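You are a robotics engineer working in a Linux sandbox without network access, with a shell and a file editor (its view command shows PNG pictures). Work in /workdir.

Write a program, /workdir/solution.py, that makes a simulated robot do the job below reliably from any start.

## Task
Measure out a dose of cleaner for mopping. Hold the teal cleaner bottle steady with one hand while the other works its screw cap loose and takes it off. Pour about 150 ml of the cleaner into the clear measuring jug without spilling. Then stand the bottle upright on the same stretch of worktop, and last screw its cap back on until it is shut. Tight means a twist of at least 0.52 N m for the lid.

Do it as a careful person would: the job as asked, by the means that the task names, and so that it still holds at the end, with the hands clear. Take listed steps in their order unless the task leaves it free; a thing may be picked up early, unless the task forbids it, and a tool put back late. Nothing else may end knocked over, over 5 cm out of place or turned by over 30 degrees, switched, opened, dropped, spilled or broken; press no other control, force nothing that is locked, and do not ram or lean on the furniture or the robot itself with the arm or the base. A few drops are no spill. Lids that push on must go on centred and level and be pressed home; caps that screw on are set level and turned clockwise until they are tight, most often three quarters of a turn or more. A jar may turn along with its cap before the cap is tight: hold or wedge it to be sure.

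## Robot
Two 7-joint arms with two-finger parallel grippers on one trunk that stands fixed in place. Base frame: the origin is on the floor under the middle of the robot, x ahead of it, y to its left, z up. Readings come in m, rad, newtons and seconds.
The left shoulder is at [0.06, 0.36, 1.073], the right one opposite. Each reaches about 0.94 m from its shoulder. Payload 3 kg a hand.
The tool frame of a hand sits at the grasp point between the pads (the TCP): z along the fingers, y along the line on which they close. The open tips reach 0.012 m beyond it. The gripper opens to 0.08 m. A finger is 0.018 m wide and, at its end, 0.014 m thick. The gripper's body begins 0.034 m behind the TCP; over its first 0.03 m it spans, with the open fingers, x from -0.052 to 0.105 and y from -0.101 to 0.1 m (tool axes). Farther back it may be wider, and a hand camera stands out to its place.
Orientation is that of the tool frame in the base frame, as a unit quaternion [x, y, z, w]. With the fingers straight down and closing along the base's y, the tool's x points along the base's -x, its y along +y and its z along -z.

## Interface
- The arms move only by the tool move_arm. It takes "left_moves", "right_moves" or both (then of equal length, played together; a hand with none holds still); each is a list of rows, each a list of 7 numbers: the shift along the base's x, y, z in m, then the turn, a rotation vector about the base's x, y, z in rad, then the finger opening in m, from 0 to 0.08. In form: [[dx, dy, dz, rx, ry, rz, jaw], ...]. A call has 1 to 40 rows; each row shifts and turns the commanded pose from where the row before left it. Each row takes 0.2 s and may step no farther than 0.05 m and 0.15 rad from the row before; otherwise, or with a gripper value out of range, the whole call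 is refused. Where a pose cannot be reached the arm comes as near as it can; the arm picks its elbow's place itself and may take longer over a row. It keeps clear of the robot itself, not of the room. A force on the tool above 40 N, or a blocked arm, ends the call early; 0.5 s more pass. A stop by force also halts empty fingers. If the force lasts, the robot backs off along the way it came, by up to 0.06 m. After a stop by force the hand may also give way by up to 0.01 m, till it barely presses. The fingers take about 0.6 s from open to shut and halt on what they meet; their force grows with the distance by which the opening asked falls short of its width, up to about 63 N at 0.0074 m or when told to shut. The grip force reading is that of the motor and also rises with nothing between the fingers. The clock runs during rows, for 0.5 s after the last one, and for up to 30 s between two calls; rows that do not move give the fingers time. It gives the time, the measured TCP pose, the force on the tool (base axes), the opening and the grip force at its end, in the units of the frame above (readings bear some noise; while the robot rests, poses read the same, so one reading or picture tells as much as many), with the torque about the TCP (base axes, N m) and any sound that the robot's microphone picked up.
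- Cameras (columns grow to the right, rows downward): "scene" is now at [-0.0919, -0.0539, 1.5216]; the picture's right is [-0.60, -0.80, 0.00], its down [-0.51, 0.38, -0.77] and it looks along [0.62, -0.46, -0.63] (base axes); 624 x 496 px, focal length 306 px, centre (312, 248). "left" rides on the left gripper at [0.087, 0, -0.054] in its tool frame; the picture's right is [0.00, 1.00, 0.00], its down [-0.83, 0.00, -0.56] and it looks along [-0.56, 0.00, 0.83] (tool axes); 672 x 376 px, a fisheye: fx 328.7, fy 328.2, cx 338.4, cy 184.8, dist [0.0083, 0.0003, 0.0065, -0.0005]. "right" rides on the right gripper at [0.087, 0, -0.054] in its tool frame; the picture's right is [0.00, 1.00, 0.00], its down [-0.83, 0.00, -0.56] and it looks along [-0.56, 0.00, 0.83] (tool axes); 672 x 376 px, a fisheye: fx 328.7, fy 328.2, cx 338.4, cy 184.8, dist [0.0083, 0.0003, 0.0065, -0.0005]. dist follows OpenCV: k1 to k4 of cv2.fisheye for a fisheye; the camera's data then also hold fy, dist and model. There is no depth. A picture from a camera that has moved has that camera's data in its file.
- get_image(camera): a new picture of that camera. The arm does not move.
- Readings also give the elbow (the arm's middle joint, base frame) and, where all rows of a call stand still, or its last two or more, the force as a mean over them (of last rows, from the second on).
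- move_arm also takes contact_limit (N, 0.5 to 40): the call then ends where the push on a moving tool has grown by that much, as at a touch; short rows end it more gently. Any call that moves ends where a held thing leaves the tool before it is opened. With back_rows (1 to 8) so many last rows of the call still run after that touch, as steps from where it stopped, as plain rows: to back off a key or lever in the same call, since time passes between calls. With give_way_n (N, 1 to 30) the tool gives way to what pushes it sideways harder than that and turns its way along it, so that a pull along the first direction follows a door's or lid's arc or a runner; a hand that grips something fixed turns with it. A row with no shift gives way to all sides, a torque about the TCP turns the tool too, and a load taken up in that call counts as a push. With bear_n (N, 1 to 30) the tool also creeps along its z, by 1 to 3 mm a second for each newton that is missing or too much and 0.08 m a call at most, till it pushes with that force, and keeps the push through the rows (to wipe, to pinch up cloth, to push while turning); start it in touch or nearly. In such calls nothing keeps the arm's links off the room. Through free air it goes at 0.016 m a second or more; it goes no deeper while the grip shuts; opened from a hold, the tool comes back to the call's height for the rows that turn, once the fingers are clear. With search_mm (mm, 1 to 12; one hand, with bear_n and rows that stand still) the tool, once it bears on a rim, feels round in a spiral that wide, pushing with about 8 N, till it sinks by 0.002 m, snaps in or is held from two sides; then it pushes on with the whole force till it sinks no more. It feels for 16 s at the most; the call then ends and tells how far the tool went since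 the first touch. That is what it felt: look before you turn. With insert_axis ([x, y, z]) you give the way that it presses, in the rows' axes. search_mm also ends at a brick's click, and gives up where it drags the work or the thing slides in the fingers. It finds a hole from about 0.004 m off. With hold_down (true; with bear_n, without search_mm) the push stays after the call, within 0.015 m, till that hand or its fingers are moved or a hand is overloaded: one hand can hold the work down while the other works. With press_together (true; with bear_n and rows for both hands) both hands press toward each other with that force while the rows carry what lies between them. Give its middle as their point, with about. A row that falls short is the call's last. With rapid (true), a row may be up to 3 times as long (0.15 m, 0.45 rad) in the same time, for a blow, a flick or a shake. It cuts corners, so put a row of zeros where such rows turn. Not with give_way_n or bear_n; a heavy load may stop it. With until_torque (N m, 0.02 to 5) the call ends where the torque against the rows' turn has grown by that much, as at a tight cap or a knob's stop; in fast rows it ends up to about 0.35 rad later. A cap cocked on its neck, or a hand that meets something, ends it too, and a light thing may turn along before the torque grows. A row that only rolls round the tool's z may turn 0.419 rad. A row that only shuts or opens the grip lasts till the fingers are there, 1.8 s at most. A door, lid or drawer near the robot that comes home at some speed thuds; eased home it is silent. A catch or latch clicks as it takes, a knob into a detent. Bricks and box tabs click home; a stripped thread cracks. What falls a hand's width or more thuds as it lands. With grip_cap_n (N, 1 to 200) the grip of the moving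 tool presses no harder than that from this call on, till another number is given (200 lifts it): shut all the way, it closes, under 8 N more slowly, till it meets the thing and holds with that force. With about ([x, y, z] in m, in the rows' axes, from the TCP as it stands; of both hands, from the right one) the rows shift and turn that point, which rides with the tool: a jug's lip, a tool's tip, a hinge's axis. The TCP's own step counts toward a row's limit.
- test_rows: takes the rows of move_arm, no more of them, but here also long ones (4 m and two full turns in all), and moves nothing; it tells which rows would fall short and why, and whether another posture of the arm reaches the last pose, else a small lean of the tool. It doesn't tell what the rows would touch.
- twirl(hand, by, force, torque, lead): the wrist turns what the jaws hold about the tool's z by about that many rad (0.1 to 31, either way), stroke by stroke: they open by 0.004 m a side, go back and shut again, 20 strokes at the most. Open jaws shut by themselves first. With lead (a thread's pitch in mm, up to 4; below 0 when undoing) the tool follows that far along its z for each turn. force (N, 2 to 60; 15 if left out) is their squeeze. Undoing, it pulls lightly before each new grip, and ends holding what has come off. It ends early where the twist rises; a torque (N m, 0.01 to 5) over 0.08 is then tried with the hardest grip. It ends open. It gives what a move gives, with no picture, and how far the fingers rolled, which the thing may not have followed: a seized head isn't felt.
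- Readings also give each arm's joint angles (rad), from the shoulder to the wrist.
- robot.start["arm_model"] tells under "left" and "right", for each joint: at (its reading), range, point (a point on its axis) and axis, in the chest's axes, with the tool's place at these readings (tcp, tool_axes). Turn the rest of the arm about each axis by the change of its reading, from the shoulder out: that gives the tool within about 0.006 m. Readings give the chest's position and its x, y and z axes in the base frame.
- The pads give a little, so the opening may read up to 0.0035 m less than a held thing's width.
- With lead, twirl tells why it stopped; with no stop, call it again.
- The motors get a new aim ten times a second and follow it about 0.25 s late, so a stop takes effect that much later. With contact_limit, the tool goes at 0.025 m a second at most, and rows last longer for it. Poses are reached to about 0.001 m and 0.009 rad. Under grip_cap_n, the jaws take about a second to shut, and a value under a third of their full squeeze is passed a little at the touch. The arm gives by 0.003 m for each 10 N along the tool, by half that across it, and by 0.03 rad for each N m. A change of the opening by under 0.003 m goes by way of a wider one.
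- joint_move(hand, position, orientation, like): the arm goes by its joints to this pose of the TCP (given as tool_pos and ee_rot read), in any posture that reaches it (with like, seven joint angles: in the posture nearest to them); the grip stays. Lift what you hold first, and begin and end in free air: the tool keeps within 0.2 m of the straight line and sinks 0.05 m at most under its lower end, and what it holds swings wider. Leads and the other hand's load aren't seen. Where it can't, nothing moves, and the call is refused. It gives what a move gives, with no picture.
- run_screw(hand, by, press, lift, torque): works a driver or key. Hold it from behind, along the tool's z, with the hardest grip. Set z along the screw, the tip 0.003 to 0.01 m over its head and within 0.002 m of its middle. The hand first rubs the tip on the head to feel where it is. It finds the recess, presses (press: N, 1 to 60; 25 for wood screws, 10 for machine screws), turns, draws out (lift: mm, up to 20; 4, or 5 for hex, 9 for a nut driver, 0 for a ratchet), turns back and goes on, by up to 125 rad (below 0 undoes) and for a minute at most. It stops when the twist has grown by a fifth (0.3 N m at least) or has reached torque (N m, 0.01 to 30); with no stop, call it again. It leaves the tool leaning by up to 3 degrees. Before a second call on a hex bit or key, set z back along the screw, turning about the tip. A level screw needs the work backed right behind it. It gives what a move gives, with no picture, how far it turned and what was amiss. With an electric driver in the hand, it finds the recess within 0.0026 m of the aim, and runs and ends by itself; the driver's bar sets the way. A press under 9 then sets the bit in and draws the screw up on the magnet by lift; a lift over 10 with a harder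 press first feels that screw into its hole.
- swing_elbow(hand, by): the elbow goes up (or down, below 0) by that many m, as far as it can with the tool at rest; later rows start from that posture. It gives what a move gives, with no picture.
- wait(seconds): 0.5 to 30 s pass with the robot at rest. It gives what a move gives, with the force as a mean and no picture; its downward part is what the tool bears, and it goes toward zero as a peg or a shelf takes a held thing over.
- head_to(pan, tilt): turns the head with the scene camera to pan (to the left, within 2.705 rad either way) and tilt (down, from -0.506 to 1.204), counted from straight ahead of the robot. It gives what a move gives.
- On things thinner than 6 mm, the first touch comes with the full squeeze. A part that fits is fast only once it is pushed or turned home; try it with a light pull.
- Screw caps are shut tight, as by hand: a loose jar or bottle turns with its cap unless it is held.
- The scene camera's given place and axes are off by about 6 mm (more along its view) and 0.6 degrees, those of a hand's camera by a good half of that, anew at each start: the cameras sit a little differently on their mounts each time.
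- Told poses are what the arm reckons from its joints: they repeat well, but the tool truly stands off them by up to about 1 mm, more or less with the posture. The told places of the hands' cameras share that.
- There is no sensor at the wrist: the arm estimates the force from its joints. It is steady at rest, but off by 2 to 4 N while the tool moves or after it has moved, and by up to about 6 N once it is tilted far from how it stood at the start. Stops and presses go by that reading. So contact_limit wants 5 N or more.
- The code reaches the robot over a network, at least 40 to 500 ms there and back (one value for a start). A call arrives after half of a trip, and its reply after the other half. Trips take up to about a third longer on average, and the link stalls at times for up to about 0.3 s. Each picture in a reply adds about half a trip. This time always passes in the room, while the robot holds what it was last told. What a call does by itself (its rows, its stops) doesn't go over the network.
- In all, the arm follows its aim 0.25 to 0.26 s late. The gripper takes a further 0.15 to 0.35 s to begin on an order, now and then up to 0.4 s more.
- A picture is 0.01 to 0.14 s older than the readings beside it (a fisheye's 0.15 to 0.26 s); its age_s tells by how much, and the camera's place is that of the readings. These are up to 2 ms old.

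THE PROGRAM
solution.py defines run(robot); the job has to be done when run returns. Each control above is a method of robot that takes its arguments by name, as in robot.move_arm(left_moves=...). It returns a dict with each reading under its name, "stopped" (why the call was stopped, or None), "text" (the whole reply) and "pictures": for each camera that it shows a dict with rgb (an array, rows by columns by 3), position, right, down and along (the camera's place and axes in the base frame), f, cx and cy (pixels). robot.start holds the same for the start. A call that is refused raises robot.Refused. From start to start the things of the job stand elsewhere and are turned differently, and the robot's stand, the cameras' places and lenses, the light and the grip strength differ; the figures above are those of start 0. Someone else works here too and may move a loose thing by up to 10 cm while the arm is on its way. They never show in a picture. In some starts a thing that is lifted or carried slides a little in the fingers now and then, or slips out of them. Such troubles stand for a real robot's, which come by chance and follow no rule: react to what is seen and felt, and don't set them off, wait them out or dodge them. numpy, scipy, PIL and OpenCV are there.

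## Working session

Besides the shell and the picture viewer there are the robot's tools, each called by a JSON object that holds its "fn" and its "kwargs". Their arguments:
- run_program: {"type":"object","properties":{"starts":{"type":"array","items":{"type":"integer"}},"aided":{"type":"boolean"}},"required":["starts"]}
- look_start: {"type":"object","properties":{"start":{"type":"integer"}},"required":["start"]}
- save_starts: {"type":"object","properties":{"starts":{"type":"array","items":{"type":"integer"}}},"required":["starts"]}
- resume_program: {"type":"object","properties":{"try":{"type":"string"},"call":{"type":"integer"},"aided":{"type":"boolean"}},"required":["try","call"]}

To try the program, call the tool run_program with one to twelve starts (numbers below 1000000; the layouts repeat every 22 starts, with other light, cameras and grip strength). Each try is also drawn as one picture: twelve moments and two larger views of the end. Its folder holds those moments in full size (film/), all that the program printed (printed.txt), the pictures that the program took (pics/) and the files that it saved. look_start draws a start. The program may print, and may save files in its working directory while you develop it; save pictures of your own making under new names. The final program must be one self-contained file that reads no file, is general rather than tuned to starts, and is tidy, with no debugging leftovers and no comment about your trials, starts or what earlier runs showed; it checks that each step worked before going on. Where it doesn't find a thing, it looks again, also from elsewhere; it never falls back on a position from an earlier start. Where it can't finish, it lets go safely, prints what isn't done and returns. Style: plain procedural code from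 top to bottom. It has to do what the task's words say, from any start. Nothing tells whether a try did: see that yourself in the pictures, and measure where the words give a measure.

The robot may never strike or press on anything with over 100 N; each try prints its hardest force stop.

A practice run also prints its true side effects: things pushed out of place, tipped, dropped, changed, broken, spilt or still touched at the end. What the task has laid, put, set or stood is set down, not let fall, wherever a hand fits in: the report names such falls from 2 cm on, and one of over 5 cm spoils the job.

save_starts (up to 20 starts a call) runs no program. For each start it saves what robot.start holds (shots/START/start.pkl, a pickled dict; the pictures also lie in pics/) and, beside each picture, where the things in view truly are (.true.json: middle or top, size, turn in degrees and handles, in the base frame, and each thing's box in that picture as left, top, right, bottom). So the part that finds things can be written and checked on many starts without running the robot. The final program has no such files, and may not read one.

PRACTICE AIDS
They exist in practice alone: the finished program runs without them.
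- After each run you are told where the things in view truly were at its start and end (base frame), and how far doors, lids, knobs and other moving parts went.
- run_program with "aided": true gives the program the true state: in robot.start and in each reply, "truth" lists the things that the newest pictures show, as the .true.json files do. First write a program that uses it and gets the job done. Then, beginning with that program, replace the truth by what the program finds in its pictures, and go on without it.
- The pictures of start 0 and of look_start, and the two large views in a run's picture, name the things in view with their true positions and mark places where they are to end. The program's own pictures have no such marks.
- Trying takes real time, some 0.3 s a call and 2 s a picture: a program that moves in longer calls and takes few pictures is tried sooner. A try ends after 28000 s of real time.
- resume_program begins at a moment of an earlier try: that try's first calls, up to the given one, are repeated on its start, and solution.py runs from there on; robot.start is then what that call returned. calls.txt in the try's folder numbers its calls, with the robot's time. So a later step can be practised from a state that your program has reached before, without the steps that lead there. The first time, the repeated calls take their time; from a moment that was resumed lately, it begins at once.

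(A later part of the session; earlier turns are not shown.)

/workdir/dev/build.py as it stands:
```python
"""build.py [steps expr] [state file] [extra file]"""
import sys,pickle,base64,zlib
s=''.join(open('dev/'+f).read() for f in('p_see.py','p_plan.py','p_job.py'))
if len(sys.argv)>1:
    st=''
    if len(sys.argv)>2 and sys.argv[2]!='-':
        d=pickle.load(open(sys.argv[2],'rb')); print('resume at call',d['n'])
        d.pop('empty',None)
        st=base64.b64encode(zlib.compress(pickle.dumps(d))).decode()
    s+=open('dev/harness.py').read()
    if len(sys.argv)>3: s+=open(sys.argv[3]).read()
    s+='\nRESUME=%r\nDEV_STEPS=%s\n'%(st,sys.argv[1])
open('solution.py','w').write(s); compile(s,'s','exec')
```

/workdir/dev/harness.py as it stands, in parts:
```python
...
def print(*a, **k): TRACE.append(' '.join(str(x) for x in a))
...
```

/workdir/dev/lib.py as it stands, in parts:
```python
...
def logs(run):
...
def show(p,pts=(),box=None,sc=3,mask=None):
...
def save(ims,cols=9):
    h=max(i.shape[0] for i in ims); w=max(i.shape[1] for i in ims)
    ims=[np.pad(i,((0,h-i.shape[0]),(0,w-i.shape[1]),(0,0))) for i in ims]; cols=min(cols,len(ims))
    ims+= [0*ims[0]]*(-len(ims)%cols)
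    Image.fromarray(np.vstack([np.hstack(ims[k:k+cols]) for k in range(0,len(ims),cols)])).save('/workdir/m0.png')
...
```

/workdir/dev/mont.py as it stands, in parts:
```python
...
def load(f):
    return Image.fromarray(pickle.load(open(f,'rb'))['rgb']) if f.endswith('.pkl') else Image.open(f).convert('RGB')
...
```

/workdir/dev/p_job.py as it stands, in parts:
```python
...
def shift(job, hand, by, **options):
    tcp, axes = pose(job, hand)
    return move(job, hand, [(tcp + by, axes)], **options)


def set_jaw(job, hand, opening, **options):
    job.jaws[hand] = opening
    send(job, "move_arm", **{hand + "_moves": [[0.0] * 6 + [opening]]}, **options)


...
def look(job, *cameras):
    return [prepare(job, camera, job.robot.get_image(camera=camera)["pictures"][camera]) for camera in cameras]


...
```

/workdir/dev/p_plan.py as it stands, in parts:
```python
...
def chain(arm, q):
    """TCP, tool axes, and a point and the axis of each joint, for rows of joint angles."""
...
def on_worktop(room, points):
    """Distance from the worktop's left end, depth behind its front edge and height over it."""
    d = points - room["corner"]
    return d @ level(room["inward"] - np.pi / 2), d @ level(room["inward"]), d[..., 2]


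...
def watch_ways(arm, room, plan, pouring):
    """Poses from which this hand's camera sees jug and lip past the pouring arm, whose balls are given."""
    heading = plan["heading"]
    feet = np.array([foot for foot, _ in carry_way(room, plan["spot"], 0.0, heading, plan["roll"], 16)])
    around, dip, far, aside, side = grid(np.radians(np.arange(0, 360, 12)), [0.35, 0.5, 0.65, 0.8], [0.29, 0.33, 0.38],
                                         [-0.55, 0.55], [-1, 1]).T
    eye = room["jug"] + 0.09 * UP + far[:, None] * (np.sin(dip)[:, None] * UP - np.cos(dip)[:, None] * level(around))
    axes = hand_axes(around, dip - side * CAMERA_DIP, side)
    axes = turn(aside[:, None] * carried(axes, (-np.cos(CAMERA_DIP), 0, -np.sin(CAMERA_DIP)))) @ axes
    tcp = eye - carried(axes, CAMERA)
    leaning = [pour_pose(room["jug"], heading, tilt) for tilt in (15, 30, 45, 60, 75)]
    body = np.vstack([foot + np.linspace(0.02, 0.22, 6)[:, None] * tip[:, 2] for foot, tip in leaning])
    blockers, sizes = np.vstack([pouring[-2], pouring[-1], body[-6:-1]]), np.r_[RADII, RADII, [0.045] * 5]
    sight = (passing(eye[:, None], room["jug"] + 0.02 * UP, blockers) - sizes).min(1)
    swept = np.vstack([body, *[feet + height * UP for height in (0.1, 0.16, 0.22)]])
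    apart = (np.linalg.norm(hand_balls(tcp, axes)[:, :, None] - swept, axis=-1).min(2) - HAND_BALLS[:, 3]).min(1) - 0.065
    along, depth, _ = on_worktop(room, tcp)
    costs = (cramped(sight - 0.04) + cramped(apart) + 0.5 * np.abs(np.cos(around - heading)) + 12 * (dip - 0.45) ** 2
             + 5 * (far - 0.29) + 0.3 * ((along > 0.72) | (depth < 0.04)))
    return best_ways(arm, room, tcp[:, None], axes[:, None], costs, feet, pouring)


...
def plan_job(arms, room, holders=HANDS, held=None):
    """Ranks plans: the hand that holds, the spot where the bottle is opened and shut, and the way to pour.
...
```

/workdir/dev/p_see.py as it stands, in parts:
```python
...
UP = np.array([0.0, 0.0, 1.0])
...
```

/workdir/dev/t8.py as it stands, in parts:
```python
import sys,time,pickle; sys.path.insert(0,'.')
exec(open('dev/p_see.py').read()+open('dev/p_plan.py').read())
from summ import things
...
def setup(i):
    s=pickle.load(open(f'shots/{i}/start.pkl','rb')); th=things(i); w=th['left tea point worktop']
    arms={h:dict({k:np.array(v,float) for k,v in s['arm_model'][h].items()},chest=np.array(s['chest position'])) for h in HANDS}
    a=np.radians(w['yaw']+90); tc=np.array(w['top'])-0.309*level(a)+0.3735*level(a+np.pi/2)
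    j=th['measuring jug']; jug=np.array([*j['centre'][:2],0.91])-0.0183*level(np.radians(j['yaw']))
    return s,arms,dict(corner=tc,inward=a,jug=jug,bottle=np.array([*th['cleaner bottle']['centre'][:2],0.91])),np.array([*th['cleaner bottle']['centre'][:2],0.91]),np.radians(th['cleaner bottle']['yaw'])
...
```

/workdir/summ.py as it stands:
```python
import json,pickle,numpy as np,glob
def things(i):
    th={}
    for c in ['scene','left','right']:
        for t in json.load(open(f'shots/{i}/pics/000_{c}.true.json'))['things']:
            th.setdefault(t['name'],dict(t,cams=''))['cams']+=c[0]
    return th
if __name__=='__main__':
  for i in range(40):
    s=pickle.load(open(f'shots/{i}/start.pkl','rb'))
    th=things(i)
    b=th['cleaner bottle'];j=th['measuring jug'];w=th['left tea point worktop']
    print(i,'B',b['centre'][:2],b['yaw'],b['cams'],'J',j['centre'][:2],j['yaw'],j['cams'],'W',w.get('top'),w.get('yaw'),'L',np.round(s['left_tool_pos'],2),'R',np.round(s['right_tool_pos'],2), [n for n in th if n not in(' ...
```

View /workdir/runs/024_start108/film.png

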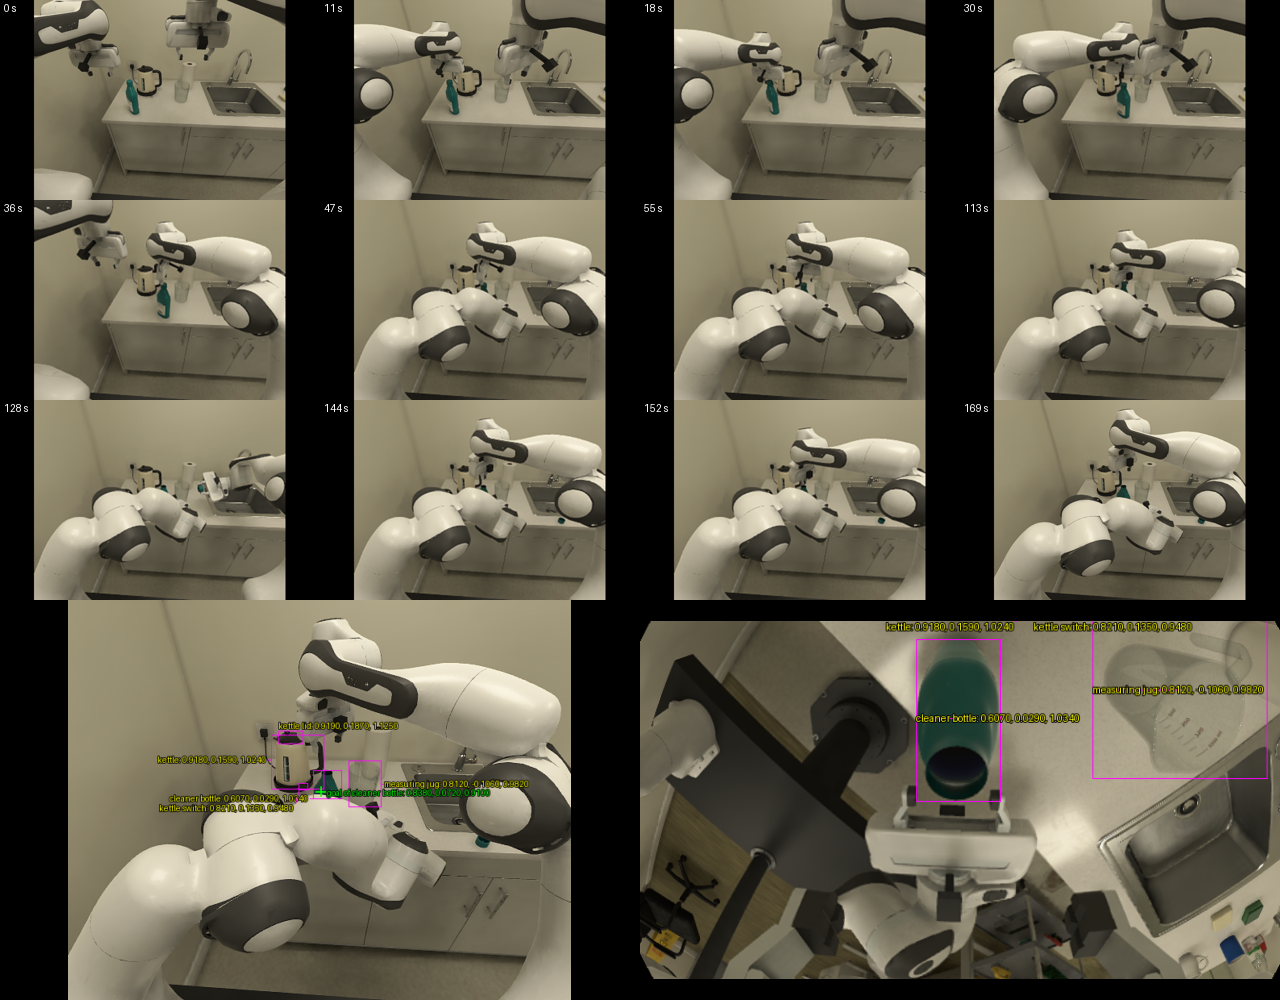

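```bash
cd /workdir; cat > dev/v1.py <<'E'
exec(open('/workdir/dev/lib.py').read())
L=logs('024_start106')
save([show(L[n],sc=1) for n in (98,107,108)]+[np.array(Image.open(sorted(glob.glob('/workdir/runs/024_start106/film/*.png'))[-1]).convert('RGB'))],2)
C=pickle.load(open('/workdir/runs/024_start106/calls.pkl','rb'))
for c in C:
    if c['n']>=100: print(c['n'],c['name'],c['right_tool_pos'],c['right_ee_rot'],c['right_wrist_force'],c['right_torque'],c['right_finger_gap'],c['right_gripper_force'],'L',c['left_tool_pos'],c['left_wrist_force'],c['left_torque'], [ (t['name'],t['centre'],t['tilt']) for t in c.get('truth') or [] if t['name'] in('lid','cleaner bottle')]); 
    if c['n']==102: print(c['text'][:1500])
E
python3 dev/v1.py
```

```text
100 move_arm [0.6155, 0.0371, 1.1556] [0.903, 0.43, -0.004, -0.001] [4.2, 0.7, 1.4] [0.03, 0.44, 0.19] 0.0389 19.7 L [0.6007, 0.029, 1.0137] [-2.7, -1.2, -0.2] [-0.03, 0.16, 0.12] [('cleaner bottle', [0.616, 0.037, 1.034], 0), ('lid', [0.616, 0.037, 1.153], 0)]
101 move_arm [0.6153, 0.0369, 1.1557] [0.903, 0.429, -0.002, -0.005] [4.5, 2.0, 2.2] [-0.18, 0.56, -0.06] 0.0385 64.5 L [0.6006, 0.0289, 1.0138] [-1.9, -0.7, 0.0] [0.03, -0.24, 0.1] [('cleaner bottle', [0.616, 0.037, 1.034], 0), ('lid', [0.616, 0.037, 1.153], 0)]
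102 twirl [0.6152, 0.0401, 1.1533] [-0.021, 1.0, 0.0, 0.001] [4.0, 5.8, -2.3] [0.07, 0.3, 0.08] 0.0587 0.1 L [0.5996, 0.0253, 1.0144] [-0.3, -9.1, 5.3] [0.6, 0.54, 0.24] [('cleaner bottle', [0.617, 0.034, 1.035], 2), ('lid', [0.615, 0.03, 1.151], 2)]
t: 274.7
left_tool_pos: [0.5996, 0.0253, 1.0144]
left_ee_rot: [0.688, 0.157, 0.688, -0.169]
left_wrist_force: [-0.3, -9.1, 5.3]
left_mean force: [-0.48, -7.71, 4.95]
left_torque: [0.6, 0.54, 0.24]
left_finger_gap: 0.0594
left_gripper_force: 65.4
left_joint angles: [0.899, 0.4, -0.049, 2.068, -1.763, 1.403, -0.672]
left_elbow: [0.187, 0.2068, 1.3321]
right_tool_pos: [0.6152, 0.0401, 1.1533]
right_ee_rot: [-0.021, 1.0, 0.0, 0.001]
right_wrist_force: [4.0, 5.8, -2.3]
right_mean force: [3.93, 4.66, -1.92]
right_torque: [0.07, 0.3, 0.08]
right_finger_gap: 0.0587
right_gripper_force: 0.1
right_joint angles: [0.606, 0.422, 0.024, 1.276, -0.01, 1.442, 0.588]
right_elbow: [0.227, -0.2418, 1.3269]
chest position: [0.0001, -0.0, 1.073]
chest axes: [[1.0, 0.0, 0.0], [0.0, 1.0, 0.0], [0.0, 0.0, 1.0]]
head pan, tilt: [0.117, 0.691]
fingers rolled: 4.451
strokes: 4
stopped: the twist at the wrist rose to the torque asked for
103 move_arm [0.6131, 0.0448, 1.1536] [-0.024, 1.0, 0.002, 0.003] [2.2, 9.3, -3.4] [0.05, 0.19, -0.07] 0.0792 0.0 L [0.5991, 0.0234, 1.0148] [1.0, -13.0, 7.2] [1.09, 0.7, -0.05] [('cleaner bottle', [0.616, 0.031, 1.036], 3), ('lid', [0.613, 0.025, 1.151], 4)]
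104 move_arm [0.6139, 0.0448, 1.1537] [-0.024, 1.0, 0.004, 0.001] [3.3, 1.9, -2.7] [-0.1, -0.05, -0.03] 0.0799 0.1 L [0.5993, 0.0239, 1.015] [-0.5, -0.1, 5.0] [0.0, 0.57, 0.0] [('cleaner bottle', [0.616, 0.032, 1.036], 4), ('lid', [0.614, 0.024, 1.151], 4)]
105 move_arm [0.614, 0.0447, 1.1537] [-0.024, 1.0, 0.004, 0.001] [5.7, 1.2, -2.9] [-0.08, 0.17, -0.09] 0.0799 0.0 L [0.5995, 0.0233, 1.0147] [0.2, -1.7, 3.1] [-0.07, 0.41, 0.13] [('cleaner bottle', [0.616, 0.031, 1.036], 4), ('lid', [0.614, 0.024, 1.151], 4)]
106 move_arm [0.614, 0.0446, 1.1536] [-0.024, 1.0, 0.004, 0.001] [5.0, 0.3, 0.5] [-0.05, 0.21, 0.0] 0.0799 0.1 L [0.5181, -0.0161, 1.0141] [0.7, -2.0, 1.4] [0.1, 0.38, 0.36] [('cleaner bottle', [0.616, 0.031, 1.036], 3), ('lid', [0.614, 0.024, 1.151], 3)]
```

View /workdir/m0.png

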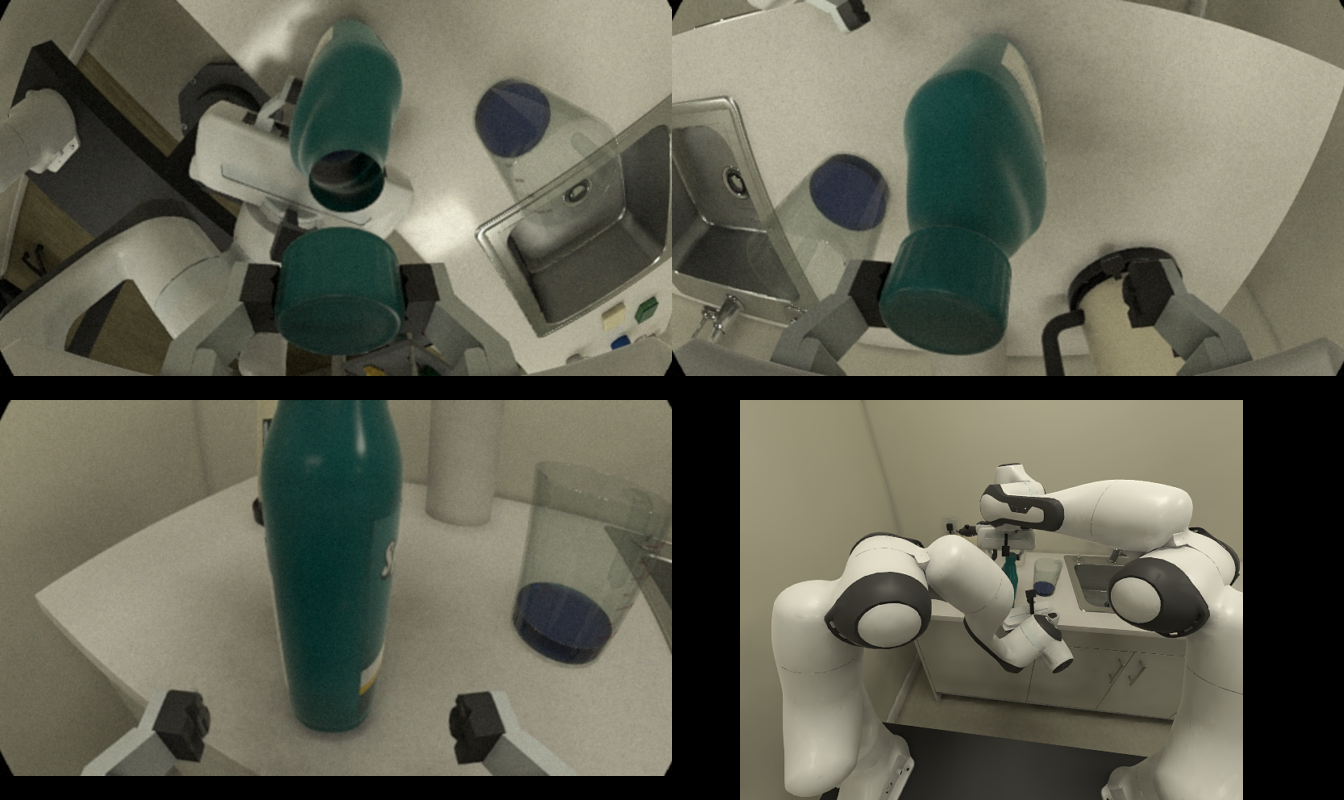

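```bash
cd /workdir; cat > dev/v2.py <<'E'
import pickle,glob,numpy as np
for f in sorted(glob.glob('/workdir/runs/0[12]*/calls.pkl')):
    C=pickle.load(open(f,'rb'))
    for i,c in enumerate(C):
        if c['name']=='twirl' and c['args']['by']>0 and i+2<len(C):
            h=c['args']['hand']; o='left' if h=='right' else 'right'
            p0=np.array(C[i-1][h+'_tool_pos'])
            print(f.split('/')[-2],c['args'].get('torque'),c.get('fingers rolled'),c.get('strokes'),'gap',c[h+'_finger_gap'],'d',np.round((np.array(c[h+'_tool_pos'])-p0)*1000,1),'F',c[h+'_wrist_force'],'next d',np.round((np.array(C[i+1][h+'_tool_pos'])-p0)*1000,1),C[i+1][h+'_wrist_force'],str(C[i+2]['stopped'])[:20],[t['tilt'] for k in (0,1) for t in C[i+k].get('truth') or [] if t['name']=='cleaner bottle'])
E
python3 dev/v2.py
```

```text
019_start0 1.1 4.259 3 gap 0.059 d [-0.2 -0.1 -3.1] F [-0.1, -2.2, -1.3] next d [-0.2  0.  -3.2] [0.3, -2.3, -0.4] None [0, 0]
019_start3 1.1 4.259 3 gap 0.0595 d [-1.5 -0.2 -3. ] F [0.3, 1.1, -1.0] next d [-1.5 -0.2 -3. ] [0.7, 1.3, -0.7] None [0, 0]
019_start5 1.1 4.189 3 gap 0.0595 d [-0.7 -0.9 -2.8] F [0.0, -0.3, -0.2] next d [-0.7 -0.9 -2.9] [0.0, -0.5, -0.2] None [0, 0]
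019_start6 1.1 5.672 4 gap 0.0594 d [-0.8 -3.6 -2.7] F [2.2, 0.1, -0.7] next d [-0.8 -3.6 -2.6] [2.0, 0.2, -0.8] None [1, 1]
019_start7 1.1 4.084 4 gap 0.0584 d [ 0.   0.  -2.2] F [-0.8, -3.2, -2.1] next d [ 0.  -0.1 -2.2] [-1.5, -3.5, -2.0] None [1, 1]
019_start8 1.1 5.934 4 gap 0.0592 d [ 0.6  1.3 -3. ] F [5.7, 3.8, 1.3] next d [ 1.9  2.3 -2.9] [-1.8, -0.1, 0.9] None [3, 3]
020_start10 1.1 4.171 4 gap 0.0581 d [-0.5 -2.4 -2.9] F [-0.7, 1.4, -1.7] next d [-0.5 -2.4 -2.9] [-0.6, 1.7, -1.5] None [0, 0]
020_start11 1.1 4.939 4 gap 0.0593 d [-1.7 -0.3 -3.7] F [-2.6, -0.4, 0.4] next d [-1.7 -0.3 -3.8] [-2.5, -0.5, 0.6] None [1, 1]
020_start12 1.1 7.191 5 gap 0.0582 d [-2.1 -2.7 -5. ] F [1.3, -0.2, -2.0] next d [-2.1 -2.8 -5.1] [1.4, -0.2, -1.9] None [0, 0]
020_start13 1.1 4.259 3 gap 0.0588 d [ 0.2 -0.1 -3.1] F [0.2, -1.8, -0.3] next d [ 0.2 -0.1 -3. ] [0.6, -1.7, -0.3] None [0, 0]
020_start14 1.1 5.044 4 gap 0.0598 d [-1.5  0.8 -3.5] F [2.2, 0.1, 2.3] next d [-1.5  0.8 -3.5] [2.3, 0.1, 2.2] None [0, 0]
020_start16 1.1 4.189 3 gap 0.059 d [-0.5 -0.8 -3.1] F [-3.5, -2.7, -0.3] next d [-0.8 -2.8 -3.1] [-3.1, -4.8, -1.2] stopped in row 1 (ri [2, 4]
022_start19 1.1 4.171 4 gap 0.0585 d [-0.5 -0.8 -2.3] F [0.6, -0.5, 1.3] next d [-0.6 -0.9 -2.2] [0.6, -0.2, 1.1] None [0, 0]
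022_start6 1.1 9.39 5 gap 0.0594 d [-0.3 -0.6 -5. ] F [0.6, 0.3, -1.6] next d [-0.3 -0.6 -5. ] [1.0, 0.5, -2.3] None [0, 0]
024_start105 1.1 4.538 4 gap 0.0589 d [ 0.2  2.3 -3. ] F [2.5, 5.6, -0.8] next d [-0.7  6.  -2.9] [1.4, 6.9, -0.5] stopped in row 1 (ri [2, 4]
024_start106 1.1 4.451 4 gap 0.0587 d [-0.1  3.2 -2.4] F [4.0, 5.8, -2.3] next d [-2.2  7.9 -2.1] [2.2, 9.3, -3.4] stopped in row 1 (ri [2, 3]
024_start108 1.1 0.0 0 gap 0.0008 d [-0.1  0.   0. ] F [-1.0, -0.9, 0.5] next d [-0.1  0.   0. ] [-1.0, -1.1, 0.6] the jaws are shut, a [0, 0]
024_start109 1.1 4.52 3 gap 0.0601 d [ 0.1  1.  -3.9] F [-0.5, 1.7, -0.8] next d [ 0.1  1.  -3.9] [-0.1, 1.8, -0.8] None [0, 0]
024_start110 1.1 4.451 4 gap 0.0586 d [-0.1 -0.3 -2.5] F [-1.5, 0.2, -0.5] next d [ 0.  -0.3 -2.4] [-1.2, 0.7, -0.4] None [0, 0]
024_start111 1.1 4.259 3 gap 0.0596 d [-0.6 -0.3 -3.4] F [-0.9, 0.6, 0.5] next d [-0.6 -0.3 -3.4] [-0.8, 0.6, 0.8] None [0, 0]
024_start112 1.1 7.941 4 gap 0.0603 d [-1.6 -1.9 -5.9] F [-0.9, -0.3, 0.7] next d [-1.6 -1.9 -5.9] [-0.6, -0.6, 0.7] None [0, 0]
024_start113 1.1 6.196 4 gap 0.0587 d [ 3.2 -4.1 -2.7] F [5.5, -4.3, 0.7] next d [ 5.4 -6.4 -2.5] [1.6, 0.6, -0.1] None [1, 0]
024_start114 1.1 4.538 4 gap 0.0589 d [ 1.3 -0.7 -2.8] F [1.8, 1.1, -0.4] next d [ 1.3 -0.7 -2.7] [1.8, 0.9, 0.1] None [0, 0]
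024_start120 1.1 4.782 3 gap 0.0596 d [-0.4 -0.8 -2.3] F [0.6, -0.5, -1.2] next d [-0.4 -0.8 -2.3] [1.0, -0.6, -1.3] None [0, 0]
024_start126 1.1 5.288 4 gap 0.0593 d [ 0.4 -0.5 -2.9] F [-0.3, 0.2, 0.3] next d [ 0.4 -0.5 -2.9] [-0.5, 0.2, 0.4] None [2, 2]
024_start99 1.1 8.395 5 gap 0.0597 d [ 4.5  0.  -2.6] F [0.3, 1.4, -1.9] next d [ 4.5 -0.1 -2.5] [-0.1, 1.0, -1.4] None [2, 2]
```

```bash
cd /workdir; cat > dev/x8.py <<'E'
def rep(job, tag):
    c, h = job.plan['capper'], job.plan['holder']; r = job.now
    tr = {t['name']: t for t in r.get('truth') or []}
    builtins.print(tag, r[c+'_tool_pos'], 'F', r[c+'_wrist_force'], 'Tz', r[c+'_torque'][2], 'g', r[c+'_finger_gap'], 'FH', r[h+'_wrist_force'], [(tr[n]['centre'], tr[n]['yaw'], tr[n]['tilt']) for n in ('lid',) if n in tr], str(r['stopped'])[:50], r.get('fingers rolled'), r.get('heard'))
def exp(job):
    c = job.plan['capper']
    rep(job, 'start')
    set_jaw(job, c, 0.048); rep(job, 'relax')
    look(job, c)
    set_jaw(job, c, 0.06); rep(job, 'open60')
    set_jaw(job, c, 0.046); rep(job, 'relax')
    for k in range(4):
        shift(job, c, 0.006 * UP, step=0.002, contact_limit=15); rep(job, 'up')
    set_jaw(job, c, 0.08); rep(job, 'open80')
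    look(job, c)
E
python3 dev/build.py '[exp]' runs/024_start106/state_screw_cap_on.pkl dev/x8.py
```

```text
resume at call 102
```

{"fn": "resume_program", "kwargs": {"try": "024_start106", "call": 102, "aided": true}}

```text
start 106: the program ran to its end; ended at 286 s after 10 calls; force stops 0; side effects: floor cleaner is still touched; picture: runs/025_start106/film.png
truly, at the start (base frame, m): cleaner bottle middle [0.576, 0.399, 1.034], turned 5.0 degrees; measuring jug middle [0.756, -0.146, 0.982], turned -46.0 degrees; left tea point worktop top [0.838, 0.122, 0.91], turned -90.0 degrees; lid middle [0.576, 0.399, 1.149], turned 5.0 degrees
truly, at the end (base frame, m): cleaner bottle middle [0.618, 0.038, 1.034], turned 25.0 degrees; measuring jug middle [0.756, -0.146, 0.982], turned -46.0 degrees; left tea point worktop top [0.838, 0.122, 0.91], turned -90.0 degrees; lid middle [0.617, 0.037, 1.15], turned 105.0 degrees; kettle switch middle [0.821, 0.185, 0.948], turned to 0.0 degrees (shut 0.0, open 14.0); kettle lid middle [0.919, 0.237, 1.125], turned to -0.0 degrees (shut 0.0, open 82.0); kettle middle [0.918, 0.209, 1.024], turned -90.0 degrees; kettle base middle [0.918, 0.24, 0.921], turned -90.0 degrees; kitchen roll middle [1.008, 0.006, 1.025], turned 180.0 degrees
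truly, parts that move: kettle lid turns from 0 (shut) to 82 (open) degrees: -0 at the start, -0 to -0 on the way, -0 at the end; kettle switch turns from 0 (shut) to 14 (open) degrees: 0 at the start, 0 to 0 on the way, 0 at the end
start [0.6154, 0.0401, 1.1534] F [4.0, 5.8, -2.3] Tz 0.08 g 0.0587 FH [-0.3, -9.1, 5.3] [([0.615, 0.03, 1.151], 105.0, 2)] the twist at the wrist rose to the torque asked fo 4.451 None
relax [0.6164, 0.0384, 1.1534] F [3.8, 4.1, -2.0] Tz 0.06 g 0.0475 FH [-1.0, -5.2, 5.8] [([0.616, 0.034, 1.15], 105.0, 1)] None None None
open60 [0.6151, 0.0399, 1.1535] F [4.6, 6.1, -2.4] Tz 0.15 g 0.0601 FH [-0.2, -8.9, 4.9] [([0.615, 0.029, 1.151], 105.0, 2)] None None None
relax [0.6168, 0.0373, 1.1536] F [4.7, 0.2, -2.3] Tz -0.12 g 0.046 FH [-0.8, -2.5, 3.7] [([0.617, 0.037, 1.15], 105.0, 1)] None None None
up [0.6163, 0.0371, 1.1594] F [3.8, -0.8, -1.7] Tz -0.16 g 0.046 FH [-1.3, -2.9, 2.9] [([0.617, 0.037, 1.15], 105.0, 1)] None None None
up [0.6162, 0.0374, 1.1653] F [4.4, -0.6, -3.8] Tz -0.15 g 0.046 FH [-1.1, -2.3, 2.9] [([0.617, 0.037, 1.15], 105.0, 1)] None None None
up [0.6161, 0.0375, 1.1705] F [2.3, 1.1, -1.4] Tz -0.06 g 0.046 FH [-1.0, -2.1, 2.9] [([0.617, 0.037, 1.15], 105.0, 1)] None None None
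up [0.6158, 0.0369, 1.1773] F [3.5, 0.5, -1.2] Tz -0.11 g 0.046 FH [-1.2, -1.4, 2.0] [([0.617, 0.037, 1.15], 105.0, 1)] None None None
open80 [0.6157, 0.037, 1.1773] F [2.3, 1.7, -2.6] Tz -0.12 g 0.0801 FH [-1.1, -0.5, 1.7] [([0.617, 0.037, 1.15], 105.0, 1)] None None None
ml [] |
```

```bash
cd /workdir; cat dev/slide.py; python3 dev/slide.py 024 2>&1 | cut -c1-220 | head -80
```

```text
"""slides in the grip and moves by others, from the logged truth"""
exec(open('/workdir/dev/lib.py').read())
for run in sorted(sum([glob.glob(f'runs/{r}*/calls.pkl') for r in sys.argv[1:]],[])):
    C=pickle.load(open(run,'rb')); last={}; ref={}; out=[]
    for c in C:
        T={t['name']:t for t in c.get('truth') or []}
        for n in ('cleaner bottle','lid','measuring jug'):
            if n not in T: continue
            p=np.array(T[n]['centre']); heldby=None
            for h in HANDS:
                tcp=np.array(c[h+'_tool_pos']); R=Rotation.from_quat(c[h+'_ee_rot']).as_matrix(); g=c[h+'_finger_gap']
                w={'lid':0.039,'cleaner bottle':0.0585}.get(n,9)
                if abs(g-w)<0.003 and np.linalg.norm(p-tcp)<0.06 and c['name']!='twirl':
                    rel=(p-tcp)@R; k=(n,h); heldby=h
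                    if k in ref and np.linalg.norm(rel-ref[k])>0.0025: out.append('  #%d %s %s slid %s tilt %d'%(c['n'],c['who'][:25],n,np.round(1000*(rel-ref[k]),1),T[n]['tilt'])); ref[k]=rel
                    ref.setdefault(k,rel)
                else: ref.pop((n,h),None)
            near=min(np.linalg.norm(p-np.array(c[h+'_tool_pos'])) for h in HANDS)
            anyhold=any(0.03<c[h+'_finger_gap']<0.07 for h in HANDS)
            if n in last and n!='lid' and (n[0]=='m' or not anyhold) and np.linalg.norm(p-last[n])>0.004: out.append('  #%d %s %s moved %s tilt %d near %.2f'%(c['n'],c['who'][:25],n,np.round(1000*(p-last[n])),T[n]['tilt'],near))
            last[n]=p
        if c.get('heard') or 'left the tool' in str(c['stopped']): out.append('  #%d %s %s %s'%(c['n'],c['who'][:25],c.get('heard'),str(c['stopped'])[:70]))
    print(run.split('/')[1],*out,sep='\n')
024_start105
  #100 travel<screw_cap_on lid slid [-0.5 -1.6 -2. ] tilt 88
  #111 set_jaw<screw_cap_on lid slid [0.3 1.5 2.4] tilt 0
  #115 set_jaw<let_go cleaner bottle moved [ 5.  6. -2.] tilt 0 near 0.03
024_start106
  #66 splash<pour<measure_out cleaner bottle slid [-1.6 -0.7  2.1] tilt 55
024_start108
  #44 travel<prepare_pour<measu thud stopped (right hand): the held thing left the tool; the commanded pose
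024_start109
024_start110
024_start111
024_start112
024_start113
  #54 splash<pour<measure_out cleaner bottle slid [-1.6  0.1  4.5] tilt 55
  #78 splash<pour<measure_out cleaner bottle slid [-2.9  0.3  6.8] tilt 55
  #81 carry<stand_bottle<measur cleaner bottle slid [-3.2  0.5  4.4] tilt 8
024_start114
  #8 fetch<take_hold lid slid [-0.7  0.5 10.5] tilt 0
  #48 carry<carry_to_jug<measur cleaner bottle slid [-2.2 -0.7  6.8] tilt 55
  #50 carry<stand_bottle<measur cleaner bottle slid [-2. -0.  3.] tilt 5
  #81 splash<pour<measure_out cleaner bottle slid [-0.6  0.   3.4] tilt 55
  #84 carry<stand_bottle<measur cleaner bottle slid [-4.4  0.2  5.2] tilt 4
  #115 splash<pour<measure_out cleaner bottle slid [0.4 0.1 2.9] tilt 55
  #121 splash<pour<measure_out cleaner bottle slid [-1.9  0.7  4.7] tilt 55
  #158 carry<carry_to_jug<measur cleaner bottle slid [-0.9 -0.2  3.4] tilt 2
024_start120
024_start126
  #110 set_jaw<let_go cleaner bottle moved [ 5.  2. -1.] tilt 0 near 0.03
024_start99
  #103 set_jaw<let_go cleaner bottle moved [ 4.  1. -1.] tilt 0 near 0.03
```

```bash
cd /workdir; cat dev/t9.py; cat dev/t14.py; tail -30 /tmp/t14.txt | cut -c1-200; cat dev/base.py | head -40
```

```text
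exec(open('dev/t8.py').read().split("if __name__")[0])
for i in range(int(sys.argv[1]),int(sys.argv[2])):
    s,arms,room,b,yaw=setup(i); t=time.time()
    P=plan_job(arms,room)
    if not P: print(i,'none'); continue
    p=P[0]; t1=time.time()-t; f=plan_fetch(arms,room,b,yaw,p)
    w=chain(arms[p['capper']],p['watch'][None]); end=pour_pose(room['jug'],p['heading'],0)[0]
    o='%d %s%+d %.2f jug(%.2f,%.2f) spot(%.2f,%.2f) end(%.2f,%.2f) a%d h%d watch %s'%(i,p['holder'],p['roll'],p['cost'],*on_worktop(room,room['jug'])[:2],*on_worktop(room,p['spot'])[:2],*on_worktop(room,end)[:2],np.degrees(p['azimuth']-room['inward']),np.degrees(p['heading']-room['inward']),np.array(on_worktop(room,w[0][0])))
    if f:
        h=f['hand']; q={k:np.array(s[k+'_joint angles']) for k in HANDS}; fb=arm_balls(arms[h],f['joints'])
        g=clearance(room,arm_balls(arms[other(h)],q[other(h)]),None,fb); pk=parking(arms[other(h)],room,q[other(h)],b,fb)
        r=route(arms[h],room,q[h],f['joints'][0],b,arm_balls(arms[other(h)],pk))
        o+=' fetch %s %.2f pitch %d g %.2f route %s'%(h,f['cost'],np.degrees(np.arcsin(-f['axes'][0][2,2].clip(-1,1))),g,None if r is None else '%.1f'%np.linalg.norm(np.diff(r,axis=0),axis=1).sum())
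    print(o,'%.1fs %.1fs'%(t1,time.time()-t),flush=True)
"""planner on shuffled, jittered layouts; then the held replan, as is and with the jug moved"""
exec(open('dev/t8.py').read().split("if __name__")[0])
S=[setup(i) for i in range(22)]; rng=np.random.default_rng(int(sys.argv[1]))
for n in range(int(sys.argv[2])):
    i,j,k=rng.integers(22,size=3); s,arms,room,b,yaw=S[i]; room=dict(room)
    P=lambda u,d:room['corner']+u*level(room['inward']-np.pi/2)+d*level(room['inward'])
    ju=np.array(on_worktop(S[j][2],S[j][2]['jug']))[:2]+rng.normal(size=2)*0.03; bu=np.array(on_worktop(S[k][2],S[k][3]))[:2]+rng.normal(size=2)*0.03
    ju=np.clip(ju,[0.3,0.06],[0.73,0.38]); bu=np.clip(bu,[0.04,0.04],[0.6,0.26])
    if np.linalg.norm(ju-bu)<0.2: continue
    room['jug'],room['bottle']=P(*ju),P(*bu); t=time.time()
    o='stand %d %s jug %s bottle %s: '%(i,np.array(on_worktop(room,arms['left']['chest']))[:2],ju,bu)
    Q=plan_job(arms,room)
    if not Q: print(o,'NONE',flush=True); continue
    p=Q[0]; f=plan_fetch(arms,room,room['bottle'],rng.uniform(0,3.14),p)
    o+='%s %.1f fetch %s'%(p['holder'],p['cost'],'%.1f'%f['cost'] if f else 'NONE')
    room['bottle']=p['spot']+[*rng.normal(size=2)*0.003,0]; held=p['joints'][1],p['azimuth']+rng.normal()*0.05
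    H=plan_job(arms,room,[p['holder']],held); o+=' held %s'%('%.1f'%H[0]['cost'] if H else 'NONE')
    m=room['jug']+rng.uniform(0.04,0.1)*level(rng.uniform(0,6.3))
    if on_worktop(room,m)[1]>0.055 and on_worktop(room,m)[0]<0.73 and np.linalg.norm(m-room['bottle'])>0.14:
        room['jug']=m; H=plan_job(arms,room,[p['holder']],held); o+=' moved %s %s'%(np.array(on_worktop(room,m))[:2],'%.1f'%H[0]['cost'] if H else 'NONE')
    print(o,'%.0fs'%(time.time()-t),flush=True)
stand 15 [ 0.5  -0.53] jug [0.62 0.09] bottle [0.26 0.12]: left 2.0 fetch 0.1 held 1.4 moved [0.68 0.09] 1.4 13s
stand 17 [ 0.45 -0.53] jug [0.56 0.19] bottle [0.31 0.08]: left 1.4 fetch 0.1 held 1.2 moved [0.62 0.27] 1.3 7s
stand 10 [ 0.45 -0.58] jug [0.66 0.12] bottle [0.17 0.12]: left 1.8 fetch 0.3 held 1.3 moved [0.61 0.09] NONE 11s
stand 1 [ 0.55 -0.53] jug [0.58 0.07] bottle [0.32 0.13]: right 2.2 fetch 0.1 held 2.0 7s
stand 1 [ 0.55 -0.53] jug [0.62 0.23] bottle [0.22 0.04]: left 1.6 fetch 0.2 held 1.3 moved [0.54 0.24] 1.4 9s
stand 0 [ 0.45 -0.53] jug [0.63 0.24] bottle [0.49 0.06]:  NONE
stand 15 [ 0.5  -0.53] jug [0.6  0.06] bottle [0.25 0.07]: left 2.3 fetch 0.1 held 2.1 10s
stand 6 [ 0.45 -0.58] jug [0.62 0.17] bottle [0.09 0.07]: left 1.8 fetch 0.2 held 1.3 moved [0.63 0.24] 1.3 10s
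stand 13 [ 0.5  -0.53] jug [0.66 0.34] bottle [0.43 0.04]: left 1.8 fetch 0.1 held 1.6 moved [0.62 0.3 ] NONE 4s
stand 10 [ 0.45 -0.58] jug [0.54 0.2 ] bottle [0.08 0.04]: right 2.4 fetch 0.0 held 2.2 moved [0.46 0.23] 1.7 7s
stand 17 [ 0.45 -0.53] jug [0.64 0.09] bottle [0.21 0.08]: left 1.8 fetch 0.0 held 1.4 moved [0.62 0.17] 1.3 15s
stand 11 [ 0.45 -0.53] jug [0.57 0.16] bottle [0.19 0.05]: left 1.5 fetch 0.2 held 1.2 moved [0.59 0.25] 1.3 9s
stand 21 [ 0.5  -0.53] jug [0.57 0.19] bottle [0.04 0.25]: left 1.8 fetch 0.2 held 1.2 moved [0.64 0.23] 1.3 11s
stand 8 [ 0.45 -0.53] jug [0.69 0.12] bottle [0.39 0.12]: left 1.7 fetch 0.1 held 1.4 moved [0.6 0.1] NONE 16s
stand 0 [ 0.45 -0.53] jug [0.63 0.06] bottle [0.31 0.15]: left 5.0 fetch 0.1 held 4.7 4s
stand 6 [ 0.45 -0.58] jug [0.59 0.07] bottle [0.11 0.11]: right 3.0 fetch 0.1 held 2.7 moved [0.53 0.12] 2.8 9s
stand 7 [ 0.5  -0.53] jug [0.64 0.38] bottle [0.53 0.11]: left 2.1 fetch 0.1 held 1.9 moved [0.65 0.32] 1.5 5s
stand 12 [ 0.3  -0.53] jug [0.56 0.15] bottle [0.14 0.15]: left 1.5 fetch 0.4 held 1.2 moved [0.53 0.09] NONE 12s
stand 0 [ 0.45 -0.53] jug [0.61 0.25] bottle [0.32 0.06]:  NONE
stand 1 [ 0.55 -0.53] jug [0.64 0.17] bottle [0.22 0.05]: left 1.8 fetch 0.1 held 1.5 9s
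stand 14 [ 0.45 -0.53] jug [0.58 0.06] bottle [0.12 0.04]: left 2.0 fetch 0.1 held 1.4 moved [0.66 0.12] 1.5 14s
stand 20 [ 0.45 -0.53] jug [0.67 0.24] bottle [0.13 0.08]: left 1.6 fetch 0.1 held 1.3 moved [0.7  0.17] NONE 9s
stand 6 [ 0.45 -0.58] jug [0.68 0.29] bottle [0.26 0.15]: left 1.8 fetch 0.2 held 1.5 moved [0.68 0.34] NONE 4s
stand 20 [ 0.45 -0.53] jug [0.55 0.23] bottle [0.19 0.04]: left 1.4 fetch 0.0 held 1.2 moved [0.6  0.31] 1.5 6s
stand 20 [ 0.45 -0.53] jug [0.56 0.15] bottle [0.29 0.08]: left 1.6 fetch 0.2 held 1.2 moved [0.63 0.19] 1.3 12s
stand 12 [ 0.3  -0.53] jug [0.67 0.38] bottle [0.14 0.07]:  NONE
stand 15 [ 0.5  -0.53] jug [0.49 0.23] bottle [0.17 0.14]: right 2.0 fetch 0.0 held 1.8 moved [0.55 0.29] 2.0 8s
stand 3 [ 0.45 -0.58] jug [0.55 0.19] bottle [0.27 0.1 ]: right 2.4 fetch 0.0 held 2.3 moved [0.54 0.26] 2.1 6s
stand 9 [ 0.5  -0.53] jug [0.57 0.21] bottle [0.28 0.11]: left 1.6 fetch 0.1 held 1.2 moved [0.63 0.21] 1.3 7s
stand 8 [ 0.45 -0.53] jug [0.54 0.27] bottle [0.35 0.18]: left 1.4 fetch 0.2 held 1.2 moved [0.59 0.21] NONE 4s
import numpy as np, cv2, pickle, json
from scipy.spatial.transform import Rotation as Rot
UP=np.array([0,0,1.0])
def project(pic,P):
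    d=np.asarray(P,float)-pic['position']
    x,y,z=d@pic['right'],d@pic['down'],d@pic['along']
    if pic.get('model')=='fisheye':
        r=np.hypot(x,y)+1e-12; t=np.arctan2(r,z); k=pic['dist']
        s=t*(1+k[0]*t**2+k[1]*t**4+k[2]*t**6+k[3]*t**8)/r
        return np.stack([pic['cx']+pic['f']*x*s,pic['cy']+pic['fy']*y*s],-1)
    z=np.maximum(z,1e-6)
    return np.stack([pic['cx']+pic['f']*x/z,pic['cy']+pic['f']*y/z],-1)
def rays(pic,uv):
    uv=np.asarray(uv,float)
    x=(uv[...,0]-pic['cx'])/pic['f']; y=(uv[...,1]-pic['cy'])/pic.get('fy',pic['f'])
    z=np.ones_like(x)
    if pic.get('model')=='fisheye':
        td=np.hypot(x,y)+1e-12; t=td.copy(); k=pic['dist']
        for _ in range(6): t=td/(1+k[0]*t**2+k[1]*t**4+k[2]*t**6+k[3]*t**8)
        x,y,z=x*np.sin(t)/td,y*np.sin(t)/td,np.cos(t)
    d=x[...,None]*pic['right']+y[...,None]*pic['down']+z[...,None]*pic['along']
    return d/np.linalg.norm(d,axis=-1,keepdims=True)
def on_plane(pic,uv,z):
    d=rays(pic,uv); return pic['position']+d*((z-pic['position'][2])/d[...,2])[...,None]
def fk(m,q):
    q=np.atleast_2d(q); n=len(q)
    R=np.tile(np.eye(3),(n,1,1)); t=np.zeros((n,3)); P=[];A=[]
    for i in range(7):
        a=np.array(m['axis'][i]);a=a/np.linalg.norm(a);p=np.array(m['point'][i])
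        P.append(R@p+t);A.append(R@a)
        Ri=Rot.from_rotvec(np.outer(q[:,i]-m['at'][i],a)).as_matrix()
        t=t+np.einsum('nij,nj->ni',R,p-Ri@p); R=R@Ri
    c=np.array([0,0,1.073])
    return R@np.array(m['tcp'])+t+c, R@np.array(m['tool_axes']).T, np.stack(P,1)+c, np.stack(A,1)
def ik(m,pos,rot,q,it=40):
    q=np.array(np.atleast_2d(q),float); rg=np.array(m['range']); mid=rg.mean(1); half=(rg[:,1]-rg[:,0])/2
    for k in range(it):
        p,R,P,A=fk(m,q)
        e=np.concatenate([pos-p,0.3*Rot.from_matrix(rot@R.transpose(0,2,1)).as_rotvec()],1)
        J=np.concatenate([np.cross(A,p[:,None]-P),0.3*A],2).transpose(0,2,1)
```

```bash
cd /workdir; cp dev/p_job.py dev/p_job_v3.py; cp dev/p_plan.py dev/p_plan_v3.py; cp dev/p_see.py dev/p_see_v3.py; cat dev/t8.py | head -30
cat > dev/t15.py <<'E'
src=open('dev/t8.py').read().split("if __name__")[0]
exec(src)
code=open('dev/p_plan.py').read()
for i in range(int(sys.argv[1]),int(sys.argv[2])):
    s,arms,room,b,yaw=setup(i); o='%d jug(%.2f,%.2f) '%(i,*on_worktop(room,room['jug'])[:2])
    for sides in ('[-1, 1]','[-1]'):
        exec(code.replace("[-0.55, 0.55], [-1, 1])","[-0.55, 0.55], %s)"%sides))
        P=plan_job(arms,room)
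        if not P: o+=' none'; continue
        p=P[0]; w=chain(arms[p['capper']],p['watch'][None])
        o+=' | %s%+d %.2f h%d watch %s tilt %d'%(p['holder'],p['roll'],p['cost'],np.degrees(p['heading']-room['inward']),np.array(on_worktop(room,w[0][0])).round(2),np.degrees(np.arccos(-w[1][0][2,2])))
    print(o,flush=True)
E
(OMP_NUM_THREADS=1 python3 dev/t15.py 0 11 > /tmp/a.txt & OMP_NUM_THREADS=1 python3 dev/t15.py 11 22 > /tmp/b.txt; wait); cat /tmp/a.txt /tmp/b.txt
```

```text
import sys,time,pickle; sys.path.insert(0,'.')
exec(open('dev/p_see.py').read()+open('dev/p_plan.py').read())
from summ import things
np.set_printoptions(precision=2,suppress=True,linewidth=200)
def setup(i):
    s=pickle.load(open(f'shots/{i}/start.pkl','rb')); th=things(i); w=th['left tea point worktop']
    arms={h:dict({k:np.array(v,float) for k,v in s['arm_model'][h].items()},chest=np.array(s['chest position'])) for h in HANDS}
    a=np.radians(w['yaw']+90); tc=np.array(w['top'])-0.309*level(a)+0.3735*level(a+np.pi/2)
    j=th['measuring jug']; jug=np.array([*j['centre'][:2],0.91])-0.0183*level(np.radians(j['yaw']))
    return s,arms,dict(corner=tc,inward=a,jug=jug,bottle=np.array([*th['cleaner bottle']['centre'][:2],0.91])),np.array([*th['cleaner bottle']['centre'][:2],0.91]),np.radians(th['cleaner bottle']['yaw'])
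if __name__=='__main__':
  for i in range(22):
    s,arms,room,b,yaw=setup(i); t=time.time()
    P=plan_job(arms,room,b); out=[]
    for h in HANDS:
        for sd in SIDES:
            q=[p for p in P if p['holder']==h and p['side']==sd]
            out.append('%s%+d %.2f (%.2f,%.2f) a%4d h%3d'%(h[0],sd,q[0]['cost'],*q[0]['spot'][:2],np.degrees(q[0]['azimuth']),np.degrees(q[0]['heading'])) if q else '%s%+d -'%(h[0],sd))
    print(i,' | '.join(out),'%.1fs'%(time.time()-t),flush=True)
0 jug(0.48,0.19)  | left+1 1.54 h-49 watch [0.61 0.08 0.23] tilt 33 | left+1 1.54 h-49 watch [0.61 0.08 0.23] tilt 33
1 jug(0.64,0.07)  | right+1 2.39 h-90 watch [0.52 0.25 0.3 ] tilt 29 | right+1 2.39 h-90 watch [0.52 0.25 0.3 ] tilt 29
2 jug(0.56,0.17)  | right+1 2.49 h-100 watch [ 0.59 -0.01  0.27] tilt 29 | right+1 2.49 h-100 watch [ 0.59 -0.01  0.27] tilt 29
3 jug(0.59,0.24)  | left+1 1.46 h-40 watch [0.71 0.12 0.23] tilt 33 | left+1 1.46 h-40 watch [0.71 0.12 0.23] tilt 33
4 jug(0.65,0.14)  | left+1 1.94 h-80 watch [0.76 0.01 0.23] tilt 33 | left+1 1.94 h-80 watch [0.76 0.01 0.23] tilt 33
5 jug(0.56,0.21)  | left+1 1.57 h-59 watch [0.7  0.11 0.23] tilt 33 | left+1 1.57 h-59 watch [0.7  0.11 0.23] tilt 33
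6 jug(0.53,0.19)  | right-1 2.33 h50 watch [0.27 0.12 0.23] tilt 39 | right-1 2.33 h50 watch [0.27 0.12 0.23] tilt 39
7 jug(0.58,0.10)  | right+1 2.36 h-80 watch [0.39 0.26 0.27] tilt 33 | right+1 2.36 h-80 watch [0.39 0.26 0.27] tilt 33
8 jug(0.61,0.11)  | left+1 1.79 h-90 watch [ 0.7  -0.04  0.23] tilt 33 | left+1 1.79 h-90 watch [ 0.7  -0.04  0.23] tilt 33
9 jug(0.57,0.10)  | right+1 2.35 h-80 watch [0.38 0.27 0.27] tilt 33 | right+1 2.35 h-80 watch [0.38 0.27 0.27] tilt 33
10 jug(0.54,0.16)  | right+1 3.28 h-100 watch [ 0.63 -0.01  0.33] tilt 26 | right+1 3.28 h-100 watch [ 0.63 -0.01  0.33] tilt 26
11 jug(0.64,0.12)  | left+1 1.77 h-80 watch [ 0.69 -0.05  0.23] tilt 33 | left+1 1.77 h-80 watch [ 0.69 -0.05  0.23] tilt 33
12 jug(0.52,0.17)  | left+1 1.47 h-70 watch [0.63 0.04 0.23] tilt 33 | left+1 1.47 h-70 watch [0.63 0.04 0.23] tilt 33
13 jug(0.59,0.15)  | left+1 1.85 h-80 watch [0.7  0.02 0.23] tilt 33 | left+1 1.85 h-80 watch [0.7  0.02 0.23] tilt 33
14 jug(0.62,0.08)  | left+1 1.83 h-90 watch [ 0.7  -0.07  0.23] tilt 33 | left+1 1.83 h-90 watch [ 0.7  -0.07  0.23] tilt 33
15 jug(0.72,0.20)  | left+1 1.51 h-59 watch [0.84 0.03 0.15] tilt 98 | left+1 1.51 h-59 watch [0.81 0.05 0.23] tilt 33
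16 jug(0.65,0.37)  | left+1 2.22 h-50 watch [0.77 0.2  0.15] tilt 98 | left+1 2.24 h-50 watch [0.77 0.2  0.25] tilt 33
17 jug(0.68,0.31)  | left+1 1.63 h-59 watch [0.8  0.14 0.15] tilt 98 | left+1 1.70 h-59 watch [0.83 0.18 0.25] tilt 33
18 jug(0.63,0.21)  | left+1 1.51 h-59 watch [0.72 0.07 0.23] tilt 33 | left+1 1.51 h-59 watch [0.72 0.07 0.23] tilt 33
19 jug(0.53,0.19)  | right-1 2.49 h50 watch [0.32 0.26 0.3 ] tilt 29 | right-1 2.49 h50 watch [0.32 0.26 0.3 ] tilt 29
20 jug(0.56,0.27)  | left+1 1.40 h-40 watch [0.71 0.12 0.15] tilt 98 | left+1 1.45 h-40 watch [0.7  0.12 0.25] tilt 33
21 jug(0.63,0.07)  | left+1 1.94 h-90 watch [ 0.72 -0.08  0.23] tilt 33 | left+1 1.94 h-90 watch [ 0.72 -0.08  0.23] tilt 33
```

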